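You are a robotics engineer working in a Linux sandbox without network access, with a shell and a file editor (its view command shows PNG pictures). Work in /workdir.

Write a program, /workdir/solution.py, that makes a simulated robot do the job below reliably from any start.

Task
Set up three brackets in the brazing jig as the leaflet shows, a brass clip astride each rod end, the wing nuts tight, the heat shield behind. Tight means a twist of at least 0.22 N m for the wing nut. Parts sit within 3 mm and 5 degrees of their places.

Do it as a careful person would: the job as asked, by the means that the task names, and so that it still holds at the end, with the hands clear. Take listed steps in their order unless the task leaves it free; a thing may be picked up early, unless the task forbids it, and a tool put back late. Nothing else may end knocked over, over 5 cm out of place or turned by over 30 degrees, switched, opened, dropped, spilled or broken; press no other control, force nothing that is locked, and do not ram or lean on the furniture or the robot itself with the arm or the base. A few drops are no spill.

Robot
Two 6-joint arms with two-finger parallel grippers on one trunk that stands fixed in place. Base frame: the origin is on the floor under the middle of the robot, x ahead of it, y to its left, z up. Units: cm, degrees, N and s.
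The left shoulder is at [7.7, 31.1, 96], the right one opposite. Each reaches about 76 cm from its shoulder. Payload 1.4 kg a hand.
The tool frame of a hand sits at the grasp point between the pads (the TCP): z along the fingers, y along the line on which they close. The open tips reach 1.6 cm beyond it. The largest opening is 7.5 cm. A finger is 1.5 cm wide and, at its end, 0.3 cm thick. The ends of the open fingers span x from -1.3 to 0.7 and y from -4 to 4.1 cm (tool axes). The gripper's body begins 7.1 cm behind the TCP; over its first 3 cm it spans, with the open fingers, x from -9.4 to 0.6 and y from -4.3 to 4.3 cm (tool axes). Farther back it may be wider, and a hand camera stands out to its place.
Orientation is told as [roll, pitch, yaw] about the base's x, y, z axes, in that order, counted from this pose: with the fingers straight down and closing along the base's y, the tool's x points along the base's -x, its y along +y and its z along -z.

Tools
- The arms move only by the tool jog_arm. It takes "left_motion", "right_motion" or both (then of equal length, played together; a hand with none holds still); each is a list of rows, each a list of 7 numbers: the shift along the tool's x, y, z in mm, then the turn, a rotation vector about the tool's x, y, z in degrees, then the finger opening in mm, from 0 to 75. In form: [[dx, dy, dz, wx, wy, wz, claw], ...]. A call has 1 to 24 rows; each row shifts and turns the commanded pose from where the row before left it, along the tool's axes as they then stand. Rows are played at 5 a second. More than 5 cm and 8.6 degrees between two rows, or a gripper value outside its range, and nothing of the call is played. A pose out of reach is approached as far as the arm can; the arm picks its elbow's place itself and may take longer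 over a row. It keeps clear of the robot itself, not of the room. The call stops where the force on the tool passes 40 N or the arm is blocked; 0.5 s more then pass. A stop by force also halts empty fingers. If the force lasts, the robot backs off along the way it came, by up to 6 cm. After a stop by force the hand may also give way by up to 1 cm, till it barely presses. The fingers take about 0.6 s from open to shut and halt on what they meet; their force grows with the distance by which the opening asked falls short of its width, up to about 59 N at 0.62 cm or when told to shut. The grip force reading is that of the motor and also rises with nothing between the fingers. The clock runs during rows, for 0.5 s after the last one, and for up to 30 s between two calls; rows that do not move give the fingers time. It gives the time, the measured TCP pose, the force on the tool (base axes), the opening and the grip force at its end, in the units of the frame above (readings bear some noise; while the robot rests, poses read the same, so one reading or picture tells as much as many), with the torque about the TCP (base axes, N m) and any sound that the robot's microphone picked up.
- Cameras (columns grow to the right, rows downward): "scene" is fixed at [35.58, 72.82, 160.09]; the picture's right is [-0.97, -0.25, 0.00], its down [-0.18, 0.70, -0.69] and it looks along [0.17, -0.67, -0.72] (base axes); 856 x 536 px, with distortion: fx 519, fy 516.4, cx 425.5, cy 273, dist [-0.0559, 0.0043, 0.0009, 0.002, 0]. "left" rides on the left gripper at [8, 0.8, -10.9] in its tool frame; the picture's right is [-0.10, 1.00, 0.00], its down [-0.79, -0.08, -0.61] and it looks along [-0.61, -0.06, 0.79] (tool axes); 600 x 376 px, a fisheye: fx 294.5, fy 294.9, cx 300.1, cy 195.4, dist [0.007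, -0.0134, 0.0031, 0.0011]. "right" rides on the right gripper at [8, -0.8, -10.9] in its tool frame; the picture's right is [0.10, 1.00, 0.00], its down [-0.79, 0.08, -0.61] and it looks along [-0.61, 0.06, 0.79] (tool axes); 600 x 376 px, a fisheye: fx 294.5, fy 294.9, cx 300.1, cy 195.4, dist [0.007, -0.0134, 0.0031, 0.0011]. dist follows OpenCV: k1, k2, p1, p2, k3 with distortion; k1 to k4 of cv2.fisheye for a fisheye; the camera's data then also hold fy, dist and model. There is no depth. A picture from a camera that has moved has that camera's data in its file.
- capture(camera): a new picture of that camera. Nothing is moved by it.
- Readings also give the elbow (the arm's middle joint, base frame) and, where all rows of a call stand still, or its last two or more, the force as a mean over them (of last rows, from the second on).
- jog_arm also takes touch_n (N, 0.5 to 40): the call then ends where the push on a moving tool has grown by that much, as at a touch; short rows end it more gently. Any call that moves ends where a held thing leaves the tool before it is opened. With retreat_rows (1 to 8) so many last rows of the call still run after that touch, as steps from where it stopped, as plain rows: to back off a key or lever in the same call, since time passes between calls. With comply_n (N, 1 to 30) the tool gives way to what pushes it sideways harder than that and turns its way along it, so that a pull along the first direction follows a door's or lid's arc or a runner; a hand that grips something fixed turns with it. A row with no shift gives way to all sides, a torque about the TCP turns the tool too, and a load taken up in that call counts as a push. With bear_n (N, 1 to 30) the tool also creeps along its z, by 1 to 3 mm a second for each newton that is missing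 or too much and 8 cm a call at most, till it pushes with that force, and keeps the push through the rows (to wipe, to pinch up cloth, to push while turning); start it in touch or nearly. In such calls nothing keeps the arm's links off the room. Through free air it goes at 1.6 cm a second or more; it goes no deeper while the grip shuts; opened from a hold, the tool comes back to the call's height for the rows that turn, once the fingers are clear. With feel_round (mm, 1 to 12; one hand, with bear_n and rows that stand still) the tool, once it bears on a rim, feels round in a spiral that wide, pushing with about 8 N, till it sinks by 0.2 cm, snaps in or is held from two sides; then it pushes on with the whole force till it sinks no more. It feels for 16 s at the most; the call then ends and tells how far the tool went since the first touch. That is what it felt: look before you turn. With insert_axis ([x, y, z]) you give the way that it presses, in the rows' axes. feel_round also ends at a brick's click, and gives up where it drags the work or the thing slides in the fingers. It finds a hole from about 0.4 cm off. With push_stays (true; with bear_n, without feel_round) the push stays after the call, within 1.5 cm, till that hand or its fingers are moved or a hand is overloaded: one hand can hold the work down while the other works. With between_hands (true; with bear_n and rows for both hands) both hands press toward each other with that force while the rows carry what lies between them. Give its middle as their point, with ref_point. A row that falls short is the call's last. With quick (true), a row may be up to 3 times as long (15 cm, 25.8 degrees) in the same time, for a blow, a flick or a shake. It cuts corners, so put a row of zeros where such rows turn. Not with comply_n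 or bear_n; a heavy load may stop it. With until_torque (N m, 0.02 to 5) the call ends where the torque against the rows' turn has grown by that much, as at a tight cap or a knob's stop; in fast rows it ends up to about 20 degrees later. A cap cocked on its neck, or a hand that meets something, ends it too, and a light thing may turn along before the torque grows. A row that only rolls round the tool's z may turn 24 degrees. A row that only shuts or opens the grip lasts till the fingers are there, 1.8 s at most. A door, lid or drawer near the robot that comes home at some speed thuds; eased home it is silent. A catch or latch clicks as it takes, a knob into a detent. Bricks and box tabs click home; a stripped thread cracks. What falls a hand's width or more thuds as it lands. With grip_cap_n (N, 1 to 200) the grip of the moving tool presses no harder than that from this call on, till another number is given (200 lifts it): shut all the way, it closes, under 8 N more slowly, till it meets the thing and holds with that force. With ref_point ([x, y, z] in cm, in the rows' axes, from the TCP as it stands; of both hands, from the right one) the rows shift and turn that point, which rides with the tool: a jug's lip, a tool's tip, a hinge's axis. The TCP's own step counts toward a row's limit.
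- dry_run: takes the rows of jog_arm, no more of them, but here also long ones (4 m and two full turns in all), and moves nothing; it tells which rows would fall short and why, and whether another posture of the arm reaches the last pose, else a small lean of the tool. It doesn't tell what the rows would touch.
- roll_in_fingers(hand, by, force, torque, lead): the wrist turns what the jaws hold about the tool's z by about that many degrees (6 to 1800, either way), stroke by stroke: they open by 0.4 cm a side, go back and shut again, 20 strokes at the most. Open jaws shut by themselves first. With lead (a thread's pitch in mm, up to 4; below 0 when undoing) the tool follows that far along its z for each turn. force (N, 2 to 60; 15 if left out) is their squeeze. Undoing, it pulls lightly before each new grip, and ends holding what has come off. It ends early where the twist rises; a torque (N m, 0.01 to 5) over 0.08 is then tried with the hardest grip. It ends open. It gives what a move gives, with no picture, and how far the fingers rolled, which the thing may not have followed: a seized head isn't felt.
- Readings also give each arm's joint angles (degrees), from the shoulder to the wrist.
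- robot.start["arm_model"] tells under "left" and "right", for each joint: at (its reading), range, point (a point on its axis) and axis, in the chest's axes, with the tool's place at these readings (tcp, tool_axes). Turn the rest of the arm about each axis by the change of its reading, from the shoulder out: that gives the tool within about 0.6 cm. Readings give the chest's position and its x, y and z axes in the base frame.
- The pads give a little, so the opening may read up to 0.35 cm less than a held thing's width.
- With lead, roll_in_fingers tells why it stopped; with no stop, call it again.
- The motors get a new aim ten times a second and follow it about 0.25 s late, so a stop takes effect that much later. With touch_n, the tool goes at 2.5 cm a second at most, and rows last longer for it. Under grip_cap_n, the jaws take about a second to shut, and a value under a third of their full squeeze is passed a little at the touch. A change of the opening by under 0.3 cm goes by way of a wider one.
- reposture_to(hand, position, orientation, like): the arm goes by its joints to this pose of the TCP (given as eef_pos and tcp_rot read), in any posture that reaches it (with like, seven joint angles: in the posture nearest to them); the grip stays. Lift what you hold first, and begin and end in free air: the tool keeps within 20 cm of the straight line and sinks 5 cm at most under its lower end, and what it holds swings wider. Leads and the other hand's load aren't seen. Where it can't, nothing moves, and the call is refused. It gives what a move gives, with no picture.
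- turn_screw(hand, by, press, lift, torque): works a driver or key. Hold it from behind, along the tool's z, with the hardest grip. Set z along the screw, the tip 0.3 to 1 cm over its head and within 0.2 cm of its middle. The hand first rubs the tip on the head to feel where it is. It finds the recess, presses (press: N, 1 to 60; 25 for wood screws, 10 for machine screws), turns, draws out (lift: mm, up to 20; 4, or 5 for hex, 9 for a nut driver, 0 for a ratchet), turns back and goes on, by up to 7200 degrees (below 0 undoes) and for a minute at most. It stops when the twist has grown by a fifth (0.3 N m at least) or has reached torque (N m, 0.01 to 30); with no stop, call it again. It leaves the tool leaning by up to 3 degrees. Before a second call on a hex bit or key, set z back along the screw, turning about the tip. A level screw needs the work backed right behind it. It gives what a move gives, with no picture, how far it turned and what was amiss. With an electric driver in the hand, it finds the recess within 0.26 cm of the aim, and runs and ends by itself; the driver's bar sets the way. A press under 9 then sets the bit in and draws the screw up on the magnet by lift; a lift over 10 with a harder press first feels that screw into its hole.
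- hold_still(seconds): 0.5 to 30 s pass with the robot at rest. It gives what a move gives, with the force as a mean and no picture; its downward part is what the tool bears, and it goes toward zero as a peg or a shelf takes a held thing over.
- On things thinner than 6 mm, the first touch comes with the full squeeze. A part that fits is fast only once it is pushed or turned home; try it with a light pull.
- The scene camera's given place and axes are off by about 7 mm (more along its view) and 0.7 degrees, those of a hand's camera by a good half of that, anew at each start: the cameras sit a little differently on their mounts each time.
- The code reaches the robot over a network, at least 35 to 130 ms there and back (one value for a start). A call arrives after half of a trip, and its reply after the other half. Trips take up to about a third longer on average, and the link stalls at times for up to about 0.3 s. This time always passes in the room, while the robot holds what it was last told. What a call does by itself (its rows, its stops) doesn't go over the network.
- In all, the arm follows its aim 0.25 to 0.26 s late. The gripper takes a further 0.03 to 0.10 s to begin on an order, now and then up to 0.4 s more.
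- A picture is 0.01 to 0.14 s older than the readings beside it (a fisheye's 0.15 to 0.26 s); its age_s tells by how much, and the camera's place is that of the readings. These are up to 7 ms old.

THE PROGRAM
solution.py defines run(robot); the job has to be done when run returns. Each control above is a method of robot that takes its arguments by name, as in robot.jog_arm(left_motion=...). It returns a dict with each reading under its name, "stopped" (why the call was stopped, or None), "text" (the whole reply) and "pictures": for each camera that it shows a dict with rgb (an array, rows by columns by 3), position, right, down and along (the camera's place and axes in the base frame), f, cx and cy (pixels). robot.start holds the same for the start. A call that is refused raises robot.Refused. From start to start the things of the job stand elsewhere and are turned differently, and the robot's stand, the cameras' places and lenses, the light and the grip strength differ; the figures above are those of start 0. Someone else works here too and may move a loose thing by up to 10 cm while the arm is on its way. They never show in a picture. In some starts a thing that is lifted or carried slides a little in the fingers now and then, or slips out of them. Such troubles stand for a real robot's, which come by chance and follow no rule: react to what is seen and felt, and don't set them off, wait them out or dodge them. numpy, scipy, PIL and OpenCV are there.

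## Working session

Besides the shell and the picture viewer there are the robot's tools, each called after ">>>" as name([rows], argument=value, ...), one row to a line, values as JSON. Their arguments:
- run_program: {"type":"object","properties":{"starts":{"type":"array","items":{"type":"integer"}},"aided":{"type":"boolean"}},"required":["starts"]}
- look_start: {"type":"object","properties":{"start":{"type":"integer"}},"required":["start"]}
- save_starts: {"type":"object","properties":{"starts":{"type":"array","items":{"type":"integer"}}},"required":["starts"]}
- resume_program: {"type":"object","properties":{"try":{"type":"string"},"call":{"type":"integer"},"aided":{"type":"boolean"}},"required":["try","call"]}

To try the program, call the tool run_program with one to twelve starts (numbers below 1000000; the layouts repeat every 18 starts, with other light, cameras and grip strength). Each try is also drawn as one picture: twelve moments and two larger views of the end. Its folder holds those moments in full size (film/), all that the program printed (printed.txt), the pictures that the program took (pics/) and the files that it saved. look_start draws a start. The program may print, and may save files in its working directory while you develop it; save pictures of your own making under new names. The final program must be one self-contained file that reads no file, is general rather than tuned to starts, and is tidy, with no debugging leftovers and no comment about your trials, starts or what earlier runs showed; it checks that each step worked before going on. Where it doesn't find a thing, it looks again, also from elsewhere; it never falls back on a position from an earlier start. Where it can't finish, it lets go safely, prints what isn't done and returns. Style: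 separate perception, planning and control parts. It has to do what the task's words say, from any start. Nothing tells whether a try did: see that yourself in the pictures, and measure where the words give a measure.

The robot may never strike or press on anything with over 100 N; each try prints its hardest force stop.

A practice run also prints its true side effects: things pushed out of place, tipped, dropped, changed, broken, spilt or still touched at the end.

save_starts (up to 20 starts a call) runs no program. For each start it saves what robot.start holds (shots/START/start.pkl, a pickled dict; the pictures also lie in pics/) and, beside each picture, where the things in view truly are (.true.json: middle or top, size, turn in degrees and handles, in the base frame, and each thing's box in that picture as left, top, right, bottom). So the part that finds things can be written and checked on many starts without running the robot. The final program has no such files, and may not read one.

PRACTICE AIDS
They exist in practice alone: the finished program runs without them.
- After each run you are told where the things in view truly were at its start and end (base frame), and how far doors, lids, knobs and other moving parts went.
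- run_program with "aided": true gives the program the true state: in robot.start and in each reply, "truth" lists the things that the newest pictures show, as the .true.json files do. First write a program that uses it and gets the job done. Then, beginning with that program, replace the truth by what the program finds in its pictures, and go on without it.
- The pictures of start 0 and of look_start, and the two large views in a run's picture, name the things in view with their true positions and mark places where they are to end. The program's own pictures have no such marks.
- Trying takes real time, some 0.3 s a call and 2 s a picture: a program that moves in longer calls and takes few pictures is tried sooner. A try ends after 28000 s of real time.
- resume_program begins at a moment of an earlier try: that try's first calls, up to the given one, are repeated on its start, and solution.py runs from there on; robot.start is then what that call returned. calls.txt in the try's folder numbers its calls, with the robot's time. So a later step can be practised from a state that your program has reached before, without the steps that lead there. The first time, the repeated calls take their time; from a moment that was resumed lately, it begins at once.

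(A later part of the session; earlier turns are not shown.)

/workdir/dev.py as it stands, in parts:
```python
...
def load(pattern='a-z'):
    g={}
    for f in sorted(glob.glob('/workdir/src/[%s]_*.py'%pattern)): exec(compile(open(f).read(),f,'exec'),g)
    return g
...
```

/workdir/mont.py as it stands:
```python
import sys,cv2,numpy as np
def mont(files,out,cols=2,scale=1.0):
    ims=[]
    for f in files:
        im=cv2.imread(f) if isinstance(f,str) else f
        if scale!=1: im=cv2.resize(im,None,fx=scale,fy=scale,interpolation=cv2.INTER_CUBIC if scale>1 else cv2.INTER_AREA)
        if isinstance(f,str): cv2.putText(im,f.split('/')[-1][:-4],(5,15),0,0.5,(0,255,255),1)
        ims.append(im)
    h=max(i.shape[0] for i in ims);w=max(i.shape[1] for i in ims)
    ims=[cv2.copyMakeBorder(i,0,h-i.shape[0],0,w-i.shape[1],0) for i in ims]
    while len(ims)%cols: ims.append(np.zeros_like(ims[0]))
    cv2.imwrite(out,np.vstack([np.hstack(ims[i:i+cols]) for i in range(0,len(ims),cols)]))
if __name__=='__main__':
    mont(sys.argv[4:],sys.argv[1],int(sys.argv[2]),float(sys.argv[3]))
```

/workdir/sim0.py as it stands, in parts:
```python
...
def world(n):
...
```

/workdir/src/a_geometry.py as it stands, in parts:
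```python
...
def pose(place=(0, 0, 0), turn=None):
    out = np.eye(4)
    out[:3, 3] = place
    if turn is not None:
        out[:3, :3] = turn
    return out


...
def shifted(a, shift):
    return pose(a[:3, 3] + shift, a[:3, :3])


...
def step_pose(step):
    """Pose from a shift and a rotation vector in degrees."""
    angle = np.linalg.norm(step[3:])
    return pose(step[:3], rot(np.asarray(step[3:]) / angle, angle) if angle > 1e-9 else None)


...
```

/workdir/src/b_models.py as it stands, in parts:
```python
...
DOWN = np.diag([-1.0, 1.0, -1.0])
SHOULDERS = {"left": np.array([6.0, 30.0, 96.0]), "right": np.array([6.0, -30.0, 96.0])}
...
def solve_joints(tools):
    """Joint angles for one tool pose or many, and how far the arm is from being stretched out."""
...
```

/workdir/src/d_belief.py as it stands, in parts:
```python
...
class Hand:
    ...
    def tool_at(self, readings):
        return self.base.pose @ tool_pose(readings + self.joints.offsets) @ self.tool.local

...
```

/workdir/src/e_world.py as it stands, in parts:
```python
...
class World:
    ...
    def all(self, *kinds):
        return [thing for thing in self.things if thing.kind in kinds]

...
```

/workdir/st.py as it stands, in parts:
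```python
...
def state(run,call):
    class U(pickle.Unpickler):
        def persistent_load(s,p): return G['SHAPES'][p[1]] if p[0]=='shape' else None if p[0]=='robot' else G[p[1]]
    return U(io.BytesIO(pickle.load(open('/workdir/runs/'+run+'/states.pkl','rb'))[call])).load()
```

View /workdir/runs/038_start199/film.png

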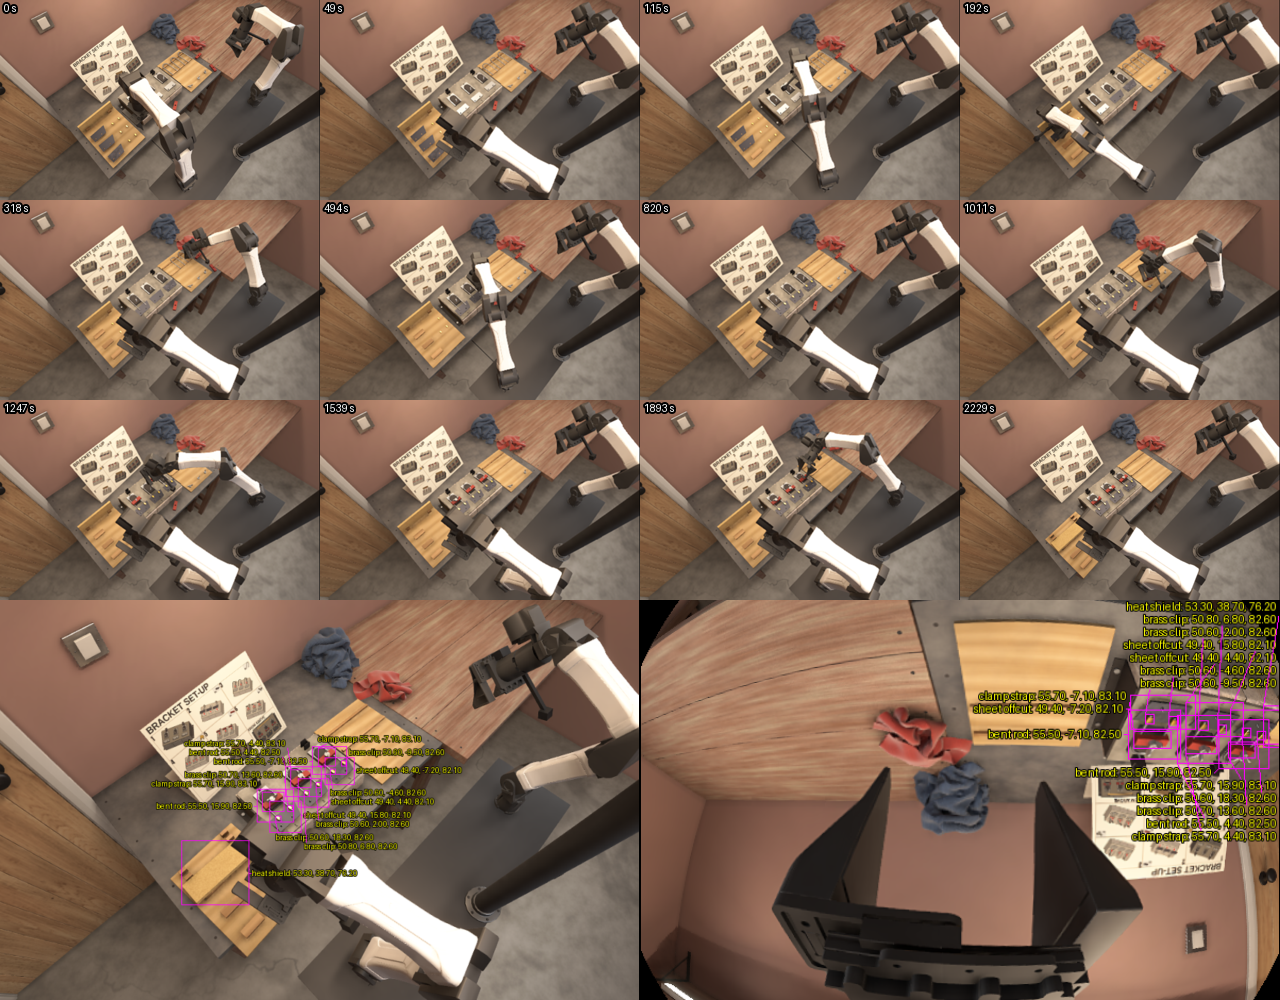

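```bash
cd /workdir && cat notes.py; python3 - <<'E'
import pickle,numpy as np
np.set_printoptions(precision=1,suppress=True,linewidth=220)
log,notes=pickle.load(open('runs/038_start199/log.pkl','rb'))
for i in range(1240,1280):
    n,k,r=log[i]
    if n=='capture': continue
    rows=k.get('left_motion')
    print(i,n,len(rows) if rows else '',np.array(r['left_eef_pos']),np.array(r['left_joint angles']),np.array(r['left_wrist_force']),np.array(r['left_moment']).round(2).tolist(),r['left_gripper_width'],(r['stopped'] or '')[:30])
E
python3 notes.py 038_start199 '.' 1240 1280
```

```text
from dev import *
import re
d,L,N=runlog(sys.argv[1]);pat=sys.argv[2] if len(sys.argv)>2 else '.';lo,hi=(map(int,sys.argv[3:5])) if len(sys.argv)>4 else (0,1e9)
def f(x):
    if isinstance(x,np.ndarray): return '['+' '.join('%.2f'%v for v in x.ravel())+']'
    return '%.2f'%x if isinstance(x,(float,np.floating)) else str(x)
rows=[(i,' '.join(map(f,a))) for i,a in N]+[(i,'STOP '+str(l[2]['stopped'])) for i,l in enumerate(L) if l[2].get('stopped')]
for i,s in sorted(rows,key=lambda r:r[0]):
    if re.search(pat,s) and lo<=i<=hi: print(i,re.sub(r'(?<![0-9])0\.','.',s).replace('-.00','0').replace(' .00',' 0'),end=' | ')
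print()
1240 hold_still  [56.4 39.8 91.7] [-10.5  55.    0.   37.7  70.5  86.3 -20.1] [4.1 0.5 1.4] [0.03, -0.02, 0.04] 7.48 
1242 jog_arm 21 [58.7 40.8 85.4] [-20.4  66.7   0.   33.8  71.2  75.2  70.1] [-11.1  -5.2  -1.5] [0.23, -0.53, -0.04] 2.97 
1243 hold_still  [58.7 40.8 85.4] [-20.4  66.8   0.   33.7  71.2  75.2  70.1] [-12.   -5.8  -1.7] [0.3, -0.49, -0.03] 2.97 
1245 jog_arm 6 [58.3 40.1 84.8] [-19.9  67.1   0.   34.6  71.8  75.   71.1] [ 8.7  3.2 -1.8] [0.26, -0.5, -0.07] 2.97 
1246 hold_still  [58.2 40.  84.7] [-19.9  67.    0.   34.9  71.9  75.   71.1] [10.9  4.8 -2. ] [0.24, -0.4, -0.03] 2.97 
1248 jog_arm 3 [56.6 39.4 85.1] [-19.9  64.3   0.   39.5  73.1  74.9  71.2] [10.8  5.1  2.4] [0.07, 0.01, -0.02] 2.97 
1249 jog_arm 3 [58.2 39.7 85.1] [-20.   66.5   0.   35.5  71.9  73.6  71.2] [-11.5  -4.1   1.5] [0.17, -0.54, 0.01] 2.97 
1250 jog_arm 3 [56.6 39.4 84.2] [-20.2  64.7   0.   40.9  71.6  73.9  71.1] [11.3  3.9  1.2] [-0.06, -0.12, 0.1] 2.97 
1251 jog_arm 3 [57.1 39.5 84.5] [-20.   65.7   0.   38.4  72.3  73.9  71.1] [-11.9  -4.5   0. ] [-0.02, -0.03, 0.02] 2.97 
1252 jog_arm 3 [57.  39.4 84. ] [-20.1  66.1   0.   38.5  72.4  73.9  71.1] [-3.4 -2.2  1.8] [-0.08, 0.03, -0.01] 2.97 
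1253 jog_arm 1 [56.8 39.4 83.9] [-20.1  66.3   0.   38.6  72.5  73.8  71.1] [ 9.2  3.6 -0.2] [-0.03, 0.05, 0.0] 2.97 
1254 jog_arm 2 [57.2 39.4 83.8] [-20.   66.2   0.   39.1  71.2  73.6  71.2] [ 3.3  1.  -0.1] [-0.11, -0.13, -0.08] 1.18 
1255 jog_arm 7 [60.8 40.6 87.9] [-20.   66.2   0.   30.4  69.4  73.5  71.4] [-15.   -6.9  -6.3] [0.62, -1.47, -0.02] 1.18 
1256 hold_still  [60.4 40.5 87.2] [-19.9  66.4   0.   31.5  69.6  73.5  71.4] [10.8  5.2 -1.1] [-0.04, -0.02, -0.03] 1.18 stopped (left hand): the force
1258 reposture_to  [60.6 40.6 87.5] [-20.   66.3   0.   31.2  69.2  73.6  71.4] [-10.2  -3.4  -1. ] [0.0, -0.06, -0.02] 1.18 
1259 jog_arm 21 [60.6 40.7 87.7] [-20.   65.9   0.   31.5  69.3  73.7  71.4] [-11.3  -4.9  -3.4] [-0.05, -0.07, -0.04] 1.18 stopped in row 4 (left hand): 
1260 jog_arm 10 [60.6 40.7 87.6] [-20.1  66.1   0.   31.2  69.3  73.7  71.4] [-0.6 -0.3 -0.2] [-0.12, 0.01, -0.02] 1.18 stopped in row 3 (left hand): 
1261 jog_arm 21 [60.6 40.8 87.2] [-20.2  66.4   0.   31.5  69.   73.8  71.3] [ 4.1  2.1 -1.1] [-0.12, 0.06, -0.02] 1.18 stopped in row 3 (left hand): 
1262 jog_arm 10 [61.  41.1 92.5] [-20.2  61.3   0.   30.3  70.1  73.8  71.4] [10.5  3.3 -1.3] [-0.08, -0.11, 0.02] 1.18 stopped in row 10 (left hand):
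1263 jog_arm 9 [61.1 41.1 91.9] [-20.1  61.9   0.   30.2  69.7  74.   71.4] [ 7.4  3.  -1.8] [-0.05, 0.04, -0.03] 1.18 stopped in row 3 (left hand): 
1264 jog_arm 10 [58.9 40.6 97.7] [-20.5  51.5   0.   36.9  71.7  74.   71.3] [ 6.2  1.8 -2.3] [-0.07, -0.04, 0.02] 1.18 
1265 jog_arm 9 [60.7 40.7 86.8] [-20.6  67.6   0.   30.9  68.7  71.3  70.7] [-13.   -5.1  -8.8] [-0.09, 0.02, -0.01] 1.18 stopped in row 8 (left hand): 
1266 jog_arm 10 [60.4 40.6 86.2] [-20.6  68.2   0.   30.8  69.3  71.4  70.7] [ 1.9  1.  -3.9] [-0.09, -0.01, 0.01] 1.18 stopped in row 2 (left hand): 
1267 jog_arm 9 [58.5 39.7 87.4] [-19.5  63.7   0.   35.5  72.2  75.   71.2] [-11.8  -3.5  -2.3] [0.1, -0.31, -0.08] 1.18 
1268 jog_arm 4 [56.9 39.  86.2] [-19.3  60.6   0.   43.9  69.7  75.1  71.3] [11.   4.8 -1.7] [-0.05, 0.0, -0.04] 1.18 
1269 jog_arm 4 [57.2 39.2 85.6] [-19.4  60.9   0.   44.7  68.2  75.1  71.3] [-12.6  -4.5  -0.6] [-0.07, -0.02, -0.07] 1.18 
1270 jog_arm 3 [57.3 39.2 85.2] [-19.3  61.5   0.   44.3  67.8  75.1  71.3] [-10.8  -3.2  -0.4] [0.05, 0.0, -0.02] 1.18 
1271 jog_arm 3 [57.3 39.  84.7] [-19.2  61.9   0.   45.1  66.9  74.8  71.3] [-10.2  -3.8   3.1] [0.33, 0.07, 0.01] 1.18 
1272 jog_arm 3 [57.3 38.9 84.5] [-19.5  62.    0.   45.7  66.4  73.4  70.9] [ 3.1  3.7 10.6] [0.22, 0.33, -0.08] 1.18 
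1273 jog_arm 1 [57.2 38.7 84.8] [-19.5  60.7   0.   47.6  65.3  73.   70.9] [9.4 4.4 2.1] [-0.13, 0.11, -0.1] 1.18 
1274 jog_arm 2 [57.1 38.7 84.6] [-19.5  60.3   0.   48.8  64.4  73.   70.9] [ 3.5  2.5 -1.6] [-0.09, 0.04, -0.03] 2.38 
1275 jog_arm 5 [57.  38.5 87.2] [-19.3  57.9   0.   47.4  67.4  73.1  71.1] [ 2.9  1.3 -2.8] [-0.04, -0.06, -0.06] 2.38 
1276 hold_still  [57.  38.6 87.4] [-19.3  58.    0.   46.9  67.9  73.1  71.1] [ 9.   3.8 -0.1] [-0.07, -0.04, -0.06] 2.38 
1278 reposture_to  [57.  38.6 87.4] [-19.4  58.    0.   46.9  67.9  73.1  71.1] [4.2 2.5 0.2] [0.08, 0.02, 0.02] 2.38 
1279 jog_arm 21 [56.4 39.8 91.8] [-10.5  53.7   0.   39.8  69.2  86.5 -19.9] [-5.1 -0.7 -2. ] [-0.07, -0.02, 0.02] 7.45 
1241 fix sheet board .48 .91 | 1241 recognise .94 [.21 0 .08 .01 -.02 -.02] | 1241 shield seen False [13.18 0 .08 -.01 .02 -.01] | 1241 shield left [.00 -.35 7.55] (2, 16, 22) | 1244 fix sheet board .62 .74 | 1247 fix sheet board .63 .72 | 1248 sink [-.75 -.30 2.08] .53 | 1249 sink [.96 .11 1.93] .38 | 1250 sink [-.68 -.12 1.22] .05 | 1251 sink [-.12 -.04 1.44] .27 | 1252 sink [-.30 -.07 1.01] .43 | 1254 grip shield 1.20 1.18 30.80 [.19 .07 -.69 1.88 1.48 -.29] | 1256 STOP stopped (left hand): the force on the tool passed its limit at 40 N (the readings are from after the stop); the commanded pose is now the measured one | 1257 fix sheet board .13 .55 | 1257 held shield .92 [-2.67 -.01 7.85 -118.70 118.58 -16.82] | 1257 saved 1257 | 1257 resync [.04 .52 -2.63 11.10 -.97 -.41] | 1259 STOP stopped in row 4 (left hand): the force on the tool passed its limit at 40 N (the readings are from after the stop); the commanded pose is now the measured one | 1260 STOP stopped in row 3 (left hand): the force on the tool passed its limit at 40 N (the readings are from after the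 stop); the commanded pose is now the measured one | 1261 STOP stopped in row 3 (left hand): the force on the tool passed its limit at 40 N (the readings are from after the stop); the commanded pose is now the measured one | 1262 STOP stopped in row 10 (left hand): the force on the tool passed its limit at 40 N (the readings are from after the stop); the commanded pose is now the measured one | 1263 STOP stopped in row 3 (left hand): the force on the tool passed its limit at 40 N (the readings are from after the stop); the commanded pose is now the measured one | 1265 STOP stopped in row 8 (left hand): the force on the tool passed its limit at 40 N (the readings are from after the stop); the commanded pose is now the measured one | 1266 STOP stopped in row 2 (left hand): the force on the tool passed its limit at 40 N (the readings are from after the stop); the commanded pose is now the measured one | 1268 sink [-.41 -.21 3.02] -.27 | 1269 sink [-.19 -.09 2.43] .11 | 1270 sink [-.01 -.05 2.09] .22 | 1271 sink [0 -.21 1.51] .33 | 1272 sink [-.01 -.36 1.36] .88 | 1277 fix sheet board .28 .44 | 1277 trouble the left arm is blocked | 1277 resync [.06 1.95 -3.20 2.55 .48 -.08] | 
```

```bash
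cd /workdir && sed -n '/^class Hand/,/^class Thing/p' src/d_belief.py; python3 - <<'E'
import pickle,numpy as np,glob
np.set_printoptions(precision=1,suppress=True,linewidth=220)
log,notes=pickle.load(open('runs/038_start199/log.pkl','rb'))
print([ (j['at'],j['range']) for j in log[0][2]['arm_model']['left']['joints']] if 'joints' in log[0][2]['arm_model']['left'] else log[0][2]['arm_model']['left'])
for lo,hi in ((413,421),(494,498),(1233,1239)):
  for i in range(lo,hi):
    n,k,r=log[i]
    if n=='capture': continue
    rows=k.get('left_motion')
    print(i,n,len(rows) if rows else '',np.array(r['left_eef_pos']),np.array(r['left_joint angles']),np.array(r['left_wrist_force']),np.array(r['left_moment']).round(2).tolist(),r['left_gripper_width'],(r['stopped'] or '')[:30])
print(log[1255][2]['text'][:900])
for d in sorted(glob.glob('runs/03[1378]*')):
    log,notes=pickle.load(open(d+'/log.pkl','rb'))
    for s in ('left','right'):
        A=np.array([r[s+'_joint angles'] for n,k,r in log if s+'_joint angles' in r]); print(d,s,A.min(0),A.max(0))
E
```

```text
class Hand:
    """What is believed of one arm: where its tool and camera truly are at given readings."""

    PLAY = spread_of(0.08, 0.22)
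    BEND = spread_of(0.3, 0.7)

    def __init__(self, belief, floor, side, start):
        self.side = side
        self.base = Frame(belief, floor, pose(SHOULDERS[side]), spread_of((1.5, 1.5, 1.0), (0.4, 0.4, 0.8)))
        self.joints = Joints(belief, self.base)
        self.tool = Frame(belief, self.joints, np.eye(4), self.PLAY)
        self.take(start)
        mount = inverse(self.tool.pose) @ Picture(start["pictures"][side]).told
        self.camera = Frame(belief, self.tool, mount, spread_of(0.45, 0.45))

    def take(self, reply):
        """Take the readings of a reply. The play of the joints changes as they move."""
        turn = Rotation.from_euler("xyz", reply[self.side + "_tcp_rot"], degrees=True).as_matrix() @ DOWN
        readings = solve_joints(pose(reply[self.side + "_eef_pos"] - SHOULDERS[self.side], turn))[0]
        moved = np.linalg.norm(readings - self.joints.readings)
        keep = math.exp(-moved / 15.0 - min(moved, 0.5) / 10.0)
        self.tool.local = step_pose(keep * pose_step(self.tool.local))
        self.tool.loosen((1 - keep ** 2) * self.PLAY, keep=keep)
        self.joints.readings = readings
        self.joints.correct(np.zeros(6))
        self.opening = reply[self.side + "_gripper_width"]

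    def tool_at(self, readings):
        return self.base.pose @ tool_pose(readings + self.joints.offsets) @ self.tool.local

    def readings_for(self, tools):
        """The readings at which the tool truly has a pose (or many), and the room left to the arm's limits."""
        joints, slack = solve_joints(inverse(self.base.pose) @ tools @ inverse(self.tool.local))
        readings = joints - self.joints.offsets
        return readings, room_to_limits(readings, slack)
{'at': [9.65, 13.08, 0.0, 83.28, 83.11, 90.42, 9.16], 'range': [[-148.0, 173.0], [-88.0, 118.0], [0.0, 0.0], [2.0, 175.0], [-88.0, 88.0], [2.0, 178.0], [-118.0, 118.0]], 'point': [[6.0, 30.0, -4.09], [7.97, 29.66, 0.0], [7.97, 29.66, 0.0], [13.86, 28.66, 25.71], [38.52, 24.47, 28.96], [42.48, 23.8, 21.6], [38.63, 24.48, 18.03]], 'axis': [[0.0, 0.0, -1.0], [0.1676, 0.9859, 0.0], [0.0, 0.0, 0.0], [0.1676, 0.9859, 0.0], [0.1676, 0.9859, 0.0], [0.9858, -0.1676, 0.0092], [-0.0103, -0.0058, 0.9999]], 'slides': [False, False, False, False, False, False, False], 'tcp': [34.36, 24.59, 4.89], 'tool_axes': [[-0.9999, 0.0085, -0.0102], [0.0085, 0.9999, 0.0058], [0.0103, 0.0058, -0.9999]]}
414 jog_arm 19 [48.1 39.5 89. ] [-12.8  47.5   0.   57.7  72.7  89.7  -0.3] [0.5 0.3 2.6] [0.01, 0.08, 0.06] 7.5 
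415 hold_still  [48.2 39.5 89. ] [-12.8  47.5   0.   57.7  72.5  89.7  -0.3] [0.7 0.9 2.3] [0.02, 0.08, 0.08] 7.5 
417 jog_arm 9 [54.  29.2 86. ] [ 0.6 59.8  0.  41.5 73.2 89.1 -0.2] [-13.   -0.3  -3.6] [0.0, -0.61, 0.04] 7.5 
418 hold_still  [54.1 29.2 86.2] [ 0.6 59.8  0.  41.1 73.2 89.1 -0.2] [-14.   -0.4  -2.5] [0.02, -0.63, 0.07] 7.5 
420 reposture_to  [54.  29.2 86.1] [ 0.6 59.7  0.  41.5 73.2 89.1 -0.2] [10.2 -0.1 -0.1] [0.0, 0.0, 0.0] 7.5 
494 jog_arm 16 [50.7 41.  88. ] [-16.4  55.6   0.   45.4  76.   87.   15.9] [-14.5  -4.   -3.5] [0.38, -0.85, -0.06] 7.45 
495 hold_still  [50.8 41.1 88.1] [-16.4  55.6   0.   45.1  76.   87.   15.9] [-14.1  -5.3  -5.4] [0.31, -0.86, -0.05] 7.45 
497 reposture_to  [50.9 41.  88.1] [-16.4  55.7   0.   45.1  75.8  86.9  15.8] [11.4  3.2  0.8] [-0.02, -0.02, -0.02] 7.45 
1233 jog_arm 2 [49.  42.3 77.7] [-10.3  42.3   0.   95.4  34.8  90.  -99. ] [-4.4 -2.1  0.3] [0.04, -0.05, 0.0] 4.98 
1234 jog_arm 5 [49.1 42.1 80.1] [-10.2  39.9   0.   93.3  39.8  89.9 -99. ] [ 1.  -0.5 -3.6] [0.07, -0.05, 0.03] 4.98 
1235 jog_arm 23 [47.9 40.5 90.6] [-14.2  48.7   0.   52.1  77.8  89.6  -0.2] [-12.2  -3.7  -3.3] [0.25, -0.69, -0.08] 7.48 
1236 hold_still  [47.9 40.5 90.6] [-14.2  48.7   0.   52.1  77.8  89.6  -0.1] [-11.1  -3.3  -3.4] [0.23, -0.71, -0.05] 7.48 
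1238 reposture_to  [48.1 40.6 90.6] [-14.3  48.9   0.   51.8  77.6  89.5  -0.2] [-1.4  0.  -2.4] [0.08, -0.1, 0.01] 7.48 
clock: 2084.9
left_eef_pos: [60.84, 40.63, 87.93]
left_tcp_rot: [-18.8, 10.6, 87.6]
left_wrist_force: [-15.0, -6.9, -6.3]
left_moment: [0.62, -1.47, -0.02]
left_gripper_width: 1.18
left_grip_force: 31.2
left_joint angles: [-20.0, 66.2, 0.0, 30.4, 69.4, 73.5, 71.4]
left_elbow: [30.61, 38.9, 106.71]
right_eef_pos: [26.45, -35.45, 109.0]
right_tcp_rot: [-0.1, -29.9, -14.7]
right_wrist_force: [-0.8, 0.0, -0.5]
right_moment: [0.0, 0.0, 0.04]
right_gripper_width: 7.5
right_grip_force: 0.0
right_joint angles: [-14.9, -24.9, 0.0, 100.0, 75.1, 90.0, -0.2]
right_elbow: [-2.79, -27.7, 119.91]
left joints allow a turn about the tool's z of: [0.0, -40.0]
chest position: [0.02, -0.01, 96.0]
chest axes: [[1.0, 0.0, 0.0], [0.0, 1.0, 0.0], [0.0, 0.0, 1.0]]
runs/031_start13 left [ -43.   -26.8    0.    28.8  -30.5   43.2 -106.4] [ 59.2  77.3   0.  147.2  81.6 118.8 108.8]
runs/031_start13 right [-23.5 -25.4   0.   32.6  -1.4  56.  -47.7] [ 41.2  78.    0.  114.   82.8 113.5  31.6]
runs/031_start3 left [ -31.6  -25.5    0.    32.2  -36.1   46.8 -104.2] [ 57.6  64.3   0.  138.9  83.2 134.5  77. ]
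runs/031_start3 right [-41.  -25.8   0.   30.    1.8  41.6 -97.4] [ 44.5  79.6   0.  129.2  86.1 119.4 108.1]
runs/033_start4 left [ -29.   -25.2    0.    15.4   37.8   53.2 -108.9] [ 39.8  85.1   0.  108.   85.7  90.9   0.3]
runs/033_start4 right [-24.3 -25.2   0.   39.7  30.2  76.5 -25.1] [ 36.6  64.1   0.  100.3  83.9 115.5  78.9]
runs/033_start7 left [ -34.   -25.2    0.    15.3   24.5   42.5 -116.9] [ 44.8  84.7   0.  100.2  82.2  91.8   1.3]
runs/033_start7 right [-32.6 -25.1   0.   40.5  -1.2  77.3 -32.2] [ 42.6  61.5   0.  100.1  83.  115.5  36.7]
runs/037_start3 left [ -31.6  -25.1    0.    33.5   26.1   46.7 -104.1] [ 43.7  69.5   0.  134.7  81.9  91.2 115.7]
runs/037_start3 right [-15.2 -25.6   0.   50.3  33.1  89.   -0.3] [ 28.6  54.9   0.  100.5  82.2  92.   25.4]
runs/037_start6 left [ -41.2  -25.3    0.    25.5   24.7   55.3 -109.9] [ 36.   66.1   0.  128.4  81.4 102.2 109.8]
runs/037_start6 right [-25.5 -25.3   0.   45.2  20.2  88.2 -24.9] [ 34.9  56.8   0.  100.   82.1  98.1   8.8]
runs/038_start198 left [ -32.1  -27.1    0.    26.8  -36.    38.6 -107.2] [ 44.8  77.1   0.  135.5  87.  137.1 116.2]
runs/038_start198 right [ -35.3  -28.5    0.    25.9  -26.7   39.6 -110.9] [ 56.9  77.5   0.  116.8  81.5 141.3  62.8]
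runs/038_start199 left [ -34.2  -26.9    0.    30.2  -34.4   32.2 -108.9] [ 59.6  73.2   0.  148.7  83.1 126.9  74.1]
runs/038_start199 right [-25.5 -25.6   0.   35.7 -18.4  41.8 -70. ] [ 43.4  61.2   0.  131.6  81.7 138.7  95.2]
```

```bash
cd /workdir && cat dev.py | head -40; cat > t51.py <<'E'
from dev import *
import glob
S=load() if 'load' in globals() else None
def track(d):
    log,notes=pickle.load(open(d+'/log.pkl','rb'))
    aim={'left':None,'right':None};out=[]
    def rd(r,s):
        turn=Rotation.from_euler('xyz',r[s+'_tcp_rot'],degrees=True).as_matrix()@DOWN
        return pose(np.array(r[s+'_eef_pos'])-SHOULDERS[s],turn)
    for i,(n,k,r) in enumerate(log):
        if n=='reposture_to':
            s=k['hand'];aim[s]=pose(np.array(k['position'])-SHOULDERS[s],Rotation.from_euler('xyz',k['orientation'],degrees=True).as_matrix()@DOWN)
        if n=='jog_arm':
            s='left' if 'left_motion' in k else 'right'
            if aim[s] is None: continue
            for row in k[s+'_motion']: aim[s]=aim[s]@step_pose(np.array(row[:6])/(10,10,10,1,1,1))
            if r['stopped']: aim[s]=rd(r,s);continue
            out.append((i,s,solve_joints(aim[s])[0],solve_joints(rd(r,s))[0],r[s+'_wrist_force'],r[s+'_moment']))
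    return out
if __name__=='__main__':
  for d in sorted(glob.glob('runs/0[23]*')):
    try: T=track(d)
    except Exception as e: print(d,e);continue
    for i,s,a,q,f,m in T:
        if (a-q)[3]>3.0 and q[3]>60: print(d[5:],i,s,q.round(0),(a-q).round(1),np.round(m,1))
E
python3 t51.py | head -70
```

```text
import glob,pickle,sys,time,json
def load(pattern='a-z'):
    g={}
    for f in sorted(glob.glob('/workdir/src/[%s]_*.py'%pattern)): exec(compile(open(f).read(),f,'exec'),g)
    return g
import numpy as np,cv2
np.set_printoptions(precision=2,suppress=True,linewidth=200)
from mont import mont
def draw(pic,outlines,scale=3,crop=None,gain=1.15,measure=0):
    im=np.clip(pic.rgb[...,::-1]*gain,0,255).astype(np.uint8)
    x0,y0,x1,y1=[int(v) for v in crop] if crop is not None else (0,0,im.shape[1],im.shape[0])
    im=cv2.warpAffine(im,np.float32([[scale,0,-x0*scale],[0,scale,-y0*scale]]),(int((x1-x0)*scale),int((y1-y0)*scale)),flags=cv2.INTER_CUBIC)
    for k,o in enumerate(outlines):
        if not len(o.points): continue
        s=o.support()
        for p,w in zip(o.pixels,s):
            q=(p-[x0,y0])*scale
            cv2.circle(im,(int(q[0]*16),int(q[1]*16)),16 if scale>=2 else 10,(0,255,0) if w>.4 else (255,0,255),-1,cv2.LINE_AA,4)
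    return np.rot90(im,2).copy() if pic.fisheye else im
def shot(s):
    return pickle.load(open(f'/workdir/shots/{s}/start.pkl','rb')),json.load(open(glob.glob(f'/workdir/shots/{s}/pics/*scene*.true.json')[0]))['things']

def runlog(run):
    d=glob.glob('/workdir/runs/'+run+'*')[0];L,N=pickle.load(open(d+'/log.pkl','rb'));return d,L,N
def pic_of(d,L,i,cam):
    p=dict(L[i][2]['pictures'][cam]);n=sum(1 for l in L[:i] if cam in (l[2].get('pictures') or {}))
    f=sorted(glob.glob(d+'/pics/*_%s.png'%cam),key=lambda x:int(x.split('/')[-1].split('_')[0]))
    n+=len(f)-sum(1 for l in L if cam in (l[2].get('pictures') or {}))
    p['rgb']=cv2.imread(f[n])[...,::-1].copy();return p
def start_of(d,L):
    st=dict(L[0][2]);st['pictures']={k:dict(v,rgb=np.zeros((376,600,3),np.uint8)) for k,v in (st.get('pictures') or {}).items()};return st
def scatter(x,y,c=None,title='',xl=None,yl=None,W=300,H=260):
    x,y=np.asarray(x,float),np.asarray(y,float);xl=xl or np.percentile(x,[.5,99.5]);yl=yl or np.percentile(y,[1,99])
    im=np.full((H,W,3),255,np.uint8);P=lambda a,b:(int(15+(a-xl[0])/(xl[1]-xl[0])*(W-30)),int(H-20-(b-yl[0])/(yl[1]-yl[0])*(H-45)))
    cv2.line(im,P(xl[0],0),P(xl[1],0),(190,)*3);cv2.line(im,P(0,yl[0]),P(0,yl[1]),(190,)*3)
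    c=np.zeros(len(x)) if c is None else np.asarray(c,float);col=cv2.applyColorMap((np.clip(c,0,1)*255).astype(np.uint8)[None],cv2.COLORMAP_JET)[0]
    for a,b,k in zip(x,y,col): cv2.circle(im,P(a,b),2,k.tolist(),-1)
    cv2.putText(im,'%s y %.2f..%.2f'%(title,*yl),(3,14),0,.42,(0,0,0));cv2.putText(im,'x %.1f..%.1f'%tuple(xl),(3,H-4),0,.42,(0,0,0));return im
runs/021_start8 name 'pose' is not defined
runs/022_start8 name 'pose' is not defined
runs/023_start8 name 'pose' is not defined
runs/025_start10 name 'pose' is not defined
runs/026_start16 [Errno 2] No such file or directory: 'runs/026_start16/log.pkl'
runs/028_start10 name 'pose' is not defined
runs/028_start8 name 'pose' is not defined
runs/029_start101 name 'pose' is not defined
runs/029_start120 name 'pose' is not defined
runs/030_start12 name 'pose' is not defined
runs/030_start3 name 'pose' is not defined
runs/031_start13 name 'pose' is not defined
runs/031_start3 name 'pose' is not defined
runs/033_start4 name 'pose' is not defined
runs/033_start7 name 'pose' is not defined
runs/037_start3 name 'pose' is not defined
runs/037_start6 name 'pose' is not defined
runs/038_start198 name 'pose' is not defined
runs/038_start199 name 'pose' is not defined
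```

```bash
cd /workdir && sed -i "s/^S=load().*/globals().update(load())/" t51.py && python3 t51.py | head -70
```

```text
runs/026_start16 [Errno 2] No such file or directory: 'runs/026_start16/log.pkl'
030_start3 52 left [ 25.  37. 103.  63. -47. 117.] [ 3.3 11.8 -9.4 15.7 -4.8 19.7] [ 0.1  0.  -0.1]
030_start3 55 left [ 25.  38. 104.  63. -47. 117.] [ 3.3 11.9 -9.4 14.5 -4.7 19.6] [0.1 0.2 0. ]
030_start3 56 left [ 25.  39. 104.  62. -47. 117.] [ 3.1 12.  -9.7 14.6 -4.7 19.5] [0.  0.2 0. ]
030_start3 57 left [ 25.  40. 104.  61. -47. 117.] [ 3.1 12.  -9.9 14.6 -4.7 19.3] [0.  0.2 0. ]
031_start13 767 left [-17.  56.  32.  79.   6. -31.] [-0.1 -0.5  1.2  3.4  1.  -1.7] [-0.2 -0.6 -0. ]
033_start4 680 left [  8.  83.  19.  83. -37. 106.] [-0.1  2.6 -3.9  3.5  0.1  0.2] [-0.1 -0.1 -0. ]
033_start7 211 left [-41.  73.  19.  62. -24.  45.] [ 0.   2.5 -4.3  4.4  0.9  0.4] [-0.1  0.   0. ]
033_start7 324 left [ 21.  75.  31.  82. -35. 117.] [-0.1  0.3 -0.2  5.4  0.1  0.2] [ 0.2 -0.8  0. ]
033_start7 378 left [-45.  72.  21.  68. -13.  44.] [ 0.   3.  -5.6  6.1  0.9 -0.7] [-0.1 -0.  -0.1]
033_start7 411 left [ 17.  84.  18.  79. -43. 111.] [-0.1  1.2 -3.5  7.7  0.3  0.3] [ 0.4 -1.   0. ]
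038_start198 1833 right [-26. -28. 107.  68.   9. -10.] [10.6  3.2 -6.8  7.3 -9.8 10.8] [-0.  -0.1  0.1]
038_start199 417 left [-1. 60. 41. 73. -1.  0.] [ 0.   0.6 -1.1  4.9 -0.2  0.4] [ 0.  -0.6  0. ]
038_start199 494 left [ 16.  56.  45.  76.  -3. -16.] [ 0.1  0.9 -1.8  7.2 -0.5 -0.5] [ 0.4 -0.8 -0.1]
038_start199 878 left [ -2.  55.  59.  61. -58.  93.] [-0.4  1.2 -0.9  3.8  2.4  2.7] [-0.1  0.2  0.1]
038_start199 884 left [-15.  52.  39.  74.  -0. -32.] [-0.2  0.8 -1.1  4.6  1.2 -1.9] [-0.2 -0.6 -0. ]
038_start199 1235 left [14. 49. 52. 78. -0.  0.] [ 0.   0.3 -0.3  5.1 -0.3 -0.6] [ 0.2 -0.7 -0.1]
038_start199 1242 left [ 20.  67.  34.  71. -15. -70.] [ 0.1 -0.   0.4  3.4 -0.6 -0.3] [ 0.2 -0.5 -0. ]
038_start199 1245 left [ 20.  67.  35.  72. -15. -71.] [-0.1  0.3 -1.2  4.4 -0.6 -0.3] [ 0.3 -0.5 -0.1]
038_start199 1255 left [ 20.  66.  31.  69. -16. -71.] [ 0.   1.  -2.  11.5 -1.  -0.4] [ 0.6 -1.5 -0. ]
038_start199 1267 left [ 19.  64.  35.  73. -15. -71.] [-0.1  2.2 -3.1  4.1  0.1 -0.4] [ 0.1 -0.3 -0.1]
038_start199 1324 left [14. 50. 50. 77. -0.  1.] [-0.2  0.1  0.3  6.2  0.5  0.3] [ 0.2 -1.   0.1]
038_start199 1335 left [14. 49. 51. 78.  0.  0.] [-0.   0.5 -0.8  6.1  0.2  0.8] [ 0.2 -0.8  0. ]
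```

```bash
cd /workdir && cat st.py; sed -n '/^class Joints/,/^class /p' src/d_belief.py; cat > t52.py <<'E'
from t51 import *
import st
for d in ['038_start199','038_start198','031_start13','031_start3','033_start7','033_start4','037_start3','037_start6']:
    S=pickle.load(open('runs/'+d+'/states.pkl','rb'))
    try: J=st.state(d,max(S))
    except Exception as e: print(d,e);continue
    T=track('runs/'+d)
    for s in ('left','right'):
        h=J.world.hands[s]
        A=np.array([[*q,*(a-q),np.hypot(*f[:2])] for i,ss,a,q,f,m in T if ss==s])
        free=A[np.abs(A[:,9])<1.6]
        bins=[(25,36),(36,44),(44,55),(55,70),(70,100)]
        print(d,s,'off',h.joints.offsets.round(1),'base',(h.base.pose[:3,3]-SHOULDERS[s]).round(1),'J4max',[round(free[(free[:,2]>a)&(free[:,2]<=b),3].max(initial=0)) for a,b in bins],'F90',[round(np.percentile(np.r_[0,A[(A[:,2]>a)&(A[:,2]<=b),12]],85)) for a,b in bins])
E
python3 t52.py
```

```text
from cases import *
import types
G.update(load("a-i"));G["note"]=G["rot"].__globals__["note"]=lambda *a:NOTES.append(a);globals().update({k:v for k,v in G.items() if k[0]!='_'})
def state(run,call):
    class U(pickle.Unpickler):
        def persistent_load(s,p): return G['SHAPES'][p[1]] if p[0]=='shape' else None if p[0]=='robot' else G[p[1]]
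    return U(io.BytesIO(pickle.load(open('/workdir/runs/'+run+'/states.pkl','rb'))[call])).load()
class Joints(Frame):
    """The tool as the joint readings give it; its errors are the offsets of those readings."""

    def __init__(self, belief, base):
        super().__init__(belief, base, None, np.diag([0.5, 0.7, 0.7, 3.5, 3.5, 3.5]) ** 2)
        self.readings, self.offsets = np.zeros(6), np.zeros(6)
        self.correct(np.zeros(6))

    def correct(self, step):
        self.offsets = self.offsets + step
        self.local = tool_pose(self.readings + self.offsets)

    def own_twists(self):
        return adjoint(self.parent.pose) @ joint_twists(self.readings + self.offsets)


class Thing(Frame):
038_start199 left off [0.1 0.5 0.3 7.1 0.5 0.1] base [ 1.3 -0.5 -0.8] J4max [0, 73, 78, 74, 76] F90 [13, 13, 12, 10, 8]
038_start199 right off [-0.   0.5  0.4  0.4  0.8 -2.3] base [-1.  0.  0.] J4max [69, 67, 82, 81, 76] F90 [9, 13, 12, 10, 7]
038_start198 left off [-0.1  0.9  0.1 -2.3  0.2  1.8] base [0.8 0.2 0.2] J4max [87, 82, 78, 76, 75] F90 [11, 14, 13, 10, 7]
038_start198 right off [-0.1  0.5  0.2 -5.2  1.3 -0.1] base [-0.8 -0.  -0.1] J4max [52, 61, 77, 74, 76] F90 [12, 13, 9, 10, 8]
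031_start13 left off [-0.   0.4  0.4  3.9  0.6 -2.6] base [ 1.1 -0.2 -0.4] J4max [77, 81, 81, 77, 76] F90 [12, 14, 12, 10, 7]
031_start13 right off [ 0.2 -0.1  0.3  0.2 -2.8  2.9] base [-0.4 -0.  -0.2] J4max [30, 69, 83, 77, 75] F90 [11, 13, 12, 10, 4]
031_start3 left off [ 0.   0.9  0.2 -2.1 -1.   1.4] base [-1.3  0.2  0.1] J4max [0, 83, 83, 83, 75] F90 [1, 14, 13, 8, 7]
031_start3 right off [ 0.   1.   0.7  0.1 -0.3 -3.6] base [-0.3  0.3  0.1] J4max [86, 82, 84, 82, 76] F90 [13, 13, 12, 10, 9]
033_start7 left off [ 0.1  0.3  0.4  3.1 -0.9  0.1] base [ 1.2 -0.2 -0.4] J4max [63, 60, 80, 74, 75] F90 [13, 14, 12, 10, 4]
033_start7 right off [ 0.   0.4  0.  -1.   0.1 -0.7] base [-0.6 -0.1 -0.1] J4max [0, 59, 83, 78, 76] F90 [0, 11, 7, 5, 4]
033_start4 left off [ 0.   0.2  0.1  1.5 -0.9 -2.1] base [ 0.5  0.1 -0.4] J4max [0, 66, 72, 79, 75] F90 [7, 11, 12, 10, 7]
033_start4 right off [ 0.   0.2  0.2 -0.3 -0.7  2.8] base [-0.3 -0.1 -0.1] J4max [0, 72, 84, 46, 75] F90 [0, 12, 12, 6, 3]
037_start3 left off [ 0.   0.5  0.5 -2.4 -1.   1.2] base [-0.9  0.1  0.1] J4max [61, 80, 77, 82, 75] F90 [1, 12, 12, 10, 8]
037_start3 right off [-0.  -0.3  0.2  1.1 -0.4 -3.4] base [ 0.3  0.4 -0.5] J4max [0, 0, 74, 82, 33] F90 [0, 0, 8, 8, 8]
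037_start6 left off [ 0.   0.1  0.3  2.8  0.4 -2.5] base [ 0.6 -0.1 -0.5] J4max [79, 75, 60, 77, 52] F90 [8, 14, 12, 11, 3]
037_start6 right off [-0.  -0.2 -0.3 -1.3 -1.   0.1] base [-1.3  0.3 -0.1] J4max [0, 0, 70, 81, 76] F90 [0, 0, 12, 11, 2]
```

```bash
cd /workdir && cat > t53.py <<'E'
from t51 import *
import st
cases={'038_start199':[417,494,884,1235,1242,1245,1255,1267,1324,1335],'031_start13':[767],'033_start7':[324,411,211,378],'033_start4':[680]}
truth={'038_start199':(42.1,43.1),'038_start198':(48.7,35.6),'037_start3':(38.5,33.9),'037_start6':(43.3,43.0),'031_start3':(38.5,33.9)}
for d in ['038_start199','038_start198','031_start13','031_start3','033_start7','033_start4','037_start3','037_start6']:
    S=pickle.load(open('runs/'+d+'/states.pkl','rb'));log,_=pickle.load(open('runs/'+d+'/log.pkl','rb'))
    J=st.state(d,max(S));J0=st.state(d,min(S));T=track('runs/'+d)
    sh=[t.centre for t in J0.world.all('sheet')]
    g=min(sh,key=lambda c:c[0])[:2]-truth[d] if d in truth and sh else None
    print(d,'gauge',g)
    for s in ('left','right'):
        h=J.world.hands[s];r=log[0][2]
        turn=Rotation.from_euler('xyz',r[s+'_tcp_rot'],degrees=True).as_matrix()@DOWN
        q0=solve_joints(pose(np.array(r[s+'_eef_pos'])-SHOULDERS[s],turn))[0]
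        drift=h.tool_at(q0)[:3,3]-r[s+'_eef_pos']
        print('  ',s,'drift',drift, 'q0',q0.round(0))
        if s=='left':
          for i,ss,a,q,f,m in T:
            if i in cases.get(d,[]):
                qt,sl=solve_joints(shifted(h.tool_at(q),-SHOULDERS[s]-drift)); print('     ',i,q.round(0),qt.round(1),round(sl,2))
E
python3 t53.py
```

```text
038_start199 gauge [-1.32 -0.17]
   left drift [-2.06  0.67 -0.1 ] q0 [-10.  13.  83.  83.   0.  -9.]
      417 [-1. 60. 41. 73. -1.  0.] [-1.1 75.  13.8 93.1 -0.6 -0.6] -1.3
      494 [ 16.  56.  45.  76.  -3. -16.] [ 14.8  72.7  13.8  97.9  -3.2 -17.7] -0.23
      884 [-15.  52.  39.  74.  -0. -32.] [-14.6  66.1  13.8  91.6   0.4 -31.8] -1.26
      1235 [14. 49. 52. 78. -0.  0.] [12.7 60.4 32.  93.7 -0.5 -1.5] 0.65
      1242 [ 20.  67.  34.  71. -15. -70.] [ 18.2  77.9  13.8  86.6 -15.  -72.7] -1.25
      1245 [ 20.  67.  35.  72. -15. -71.] [ 17.7  78.5  13.8  87.7 -15.2 -73.7] -1.23
      1255 [ 20.  66.  31.  69. -16. -71.] [ 17.8  75.8  13.8  82.9 -16.4 -74. ] -1.46
      1267 [ 19.  64.  35.  73. -15. -71.] [ 17.3  75.7  13.8  88.5 -15.1 -73.7] -1.14
      1324 [14. 50. 50. 77. -0.  1.] [12.5 63.1 26.3 95.1 -0.2 -1.1] 0.31
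      1335 [14. 49. 51. 78.  0.  0.] [12.3 62.  28.9 94.4  0.  -1.6] 0.45
   right drift [-1.26  0.12  0.02] q0 [-25.   6.  93.  82.  -0. -25.]
038_start198 gauge [1.38 0.51]
   left drift [ 1.48  0.77 -0.05] q0 [32.  4. 94. 82.  0. 32.]
   right drift [ 1.05 -0.99 -0.22] q0 [-34.   4.  94.  81.  -1. -33.]
031_start13 gauge None
   left drift [-0.44 -1.2  -0.4 ] q0 [43.  3. 95. 82.  0. 43.]
      767 [-17.  56.  32.  79.   6. -31.] [-15.2  65.   13.8  90.9   7.1 -31.9] -0.2
   right drift [-0.79 -0.17 -0.06] q0 [-23.   6.  93.  82.  -0. -23.]
031_start3 gauge [-0.26  0.14]
   left drift [-0.59  0.72 -0.17] q0 [32.  5. 94. 82.  1. 31.]
   right drift [-0.57 -0.06 -0.16] q0 [26.  7. 91. 82.  0. 25.]
033_start7 gauge None
   left drift [ 0.04 -1.14 -0.18] q0 [34.  5. 93. 82.  0. 33.]
      211 [-41.  73.  19.  62. -24.  45.] [-39.4  76.3  13.8  69.  -24.9  47.1] -0.27
      324 [ 21.  75.  31.  82. -35. 117.] [ 21.8  83.4  13.8  93.9 -35.6 117.5] -0.81
      378 [-45.  72.  21.  68. -13.  44.] [-42.7  76.2  13.8  75.2 -13.5  46.1] -0.11
      411 [ 17.  84.  18.  79. -43. 111.] [ 18.1  86.2  13.8  85.2 -44.3 111.9] -1.42
   right drift [-0.31 -0.39 -0.07] q0 [-33.   5.  93.  82.  -0. -32.]
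033_start4 gauge None
   left drift [-0.01 -0.57 -0.12] q0 [29.  5. 94. 82.  0. 29.]
      680 [  8.  83.  19.  83. -37. 106.] [  9.1  85.5  13.8  87.7 -37.4 104.6] -0.57
   right drift [-0.16 -0.13 -0.17] q0 [27.  9. 89. 82.  0. 26.]
037_start3 gauge [-0.25  0.12]
   left drift [-0.03  0.48 -0.02] q0 [32.  5. 94. 82.  1. 31.]
   right drift [-0.18 -0.24 -0.3 ] q0 [26.  7. 91. 82.  0. 25.]
037_start6 gauge [-0.65  0.1 ]
   left drift [-0.39 -0.96 -0.19] q0 [41.  4. 95. 81.  0. 41.]
   right drift [-0.85 -0.22  0.07] q0 [-25.   6.  93.  82.  -0. -25.]
```

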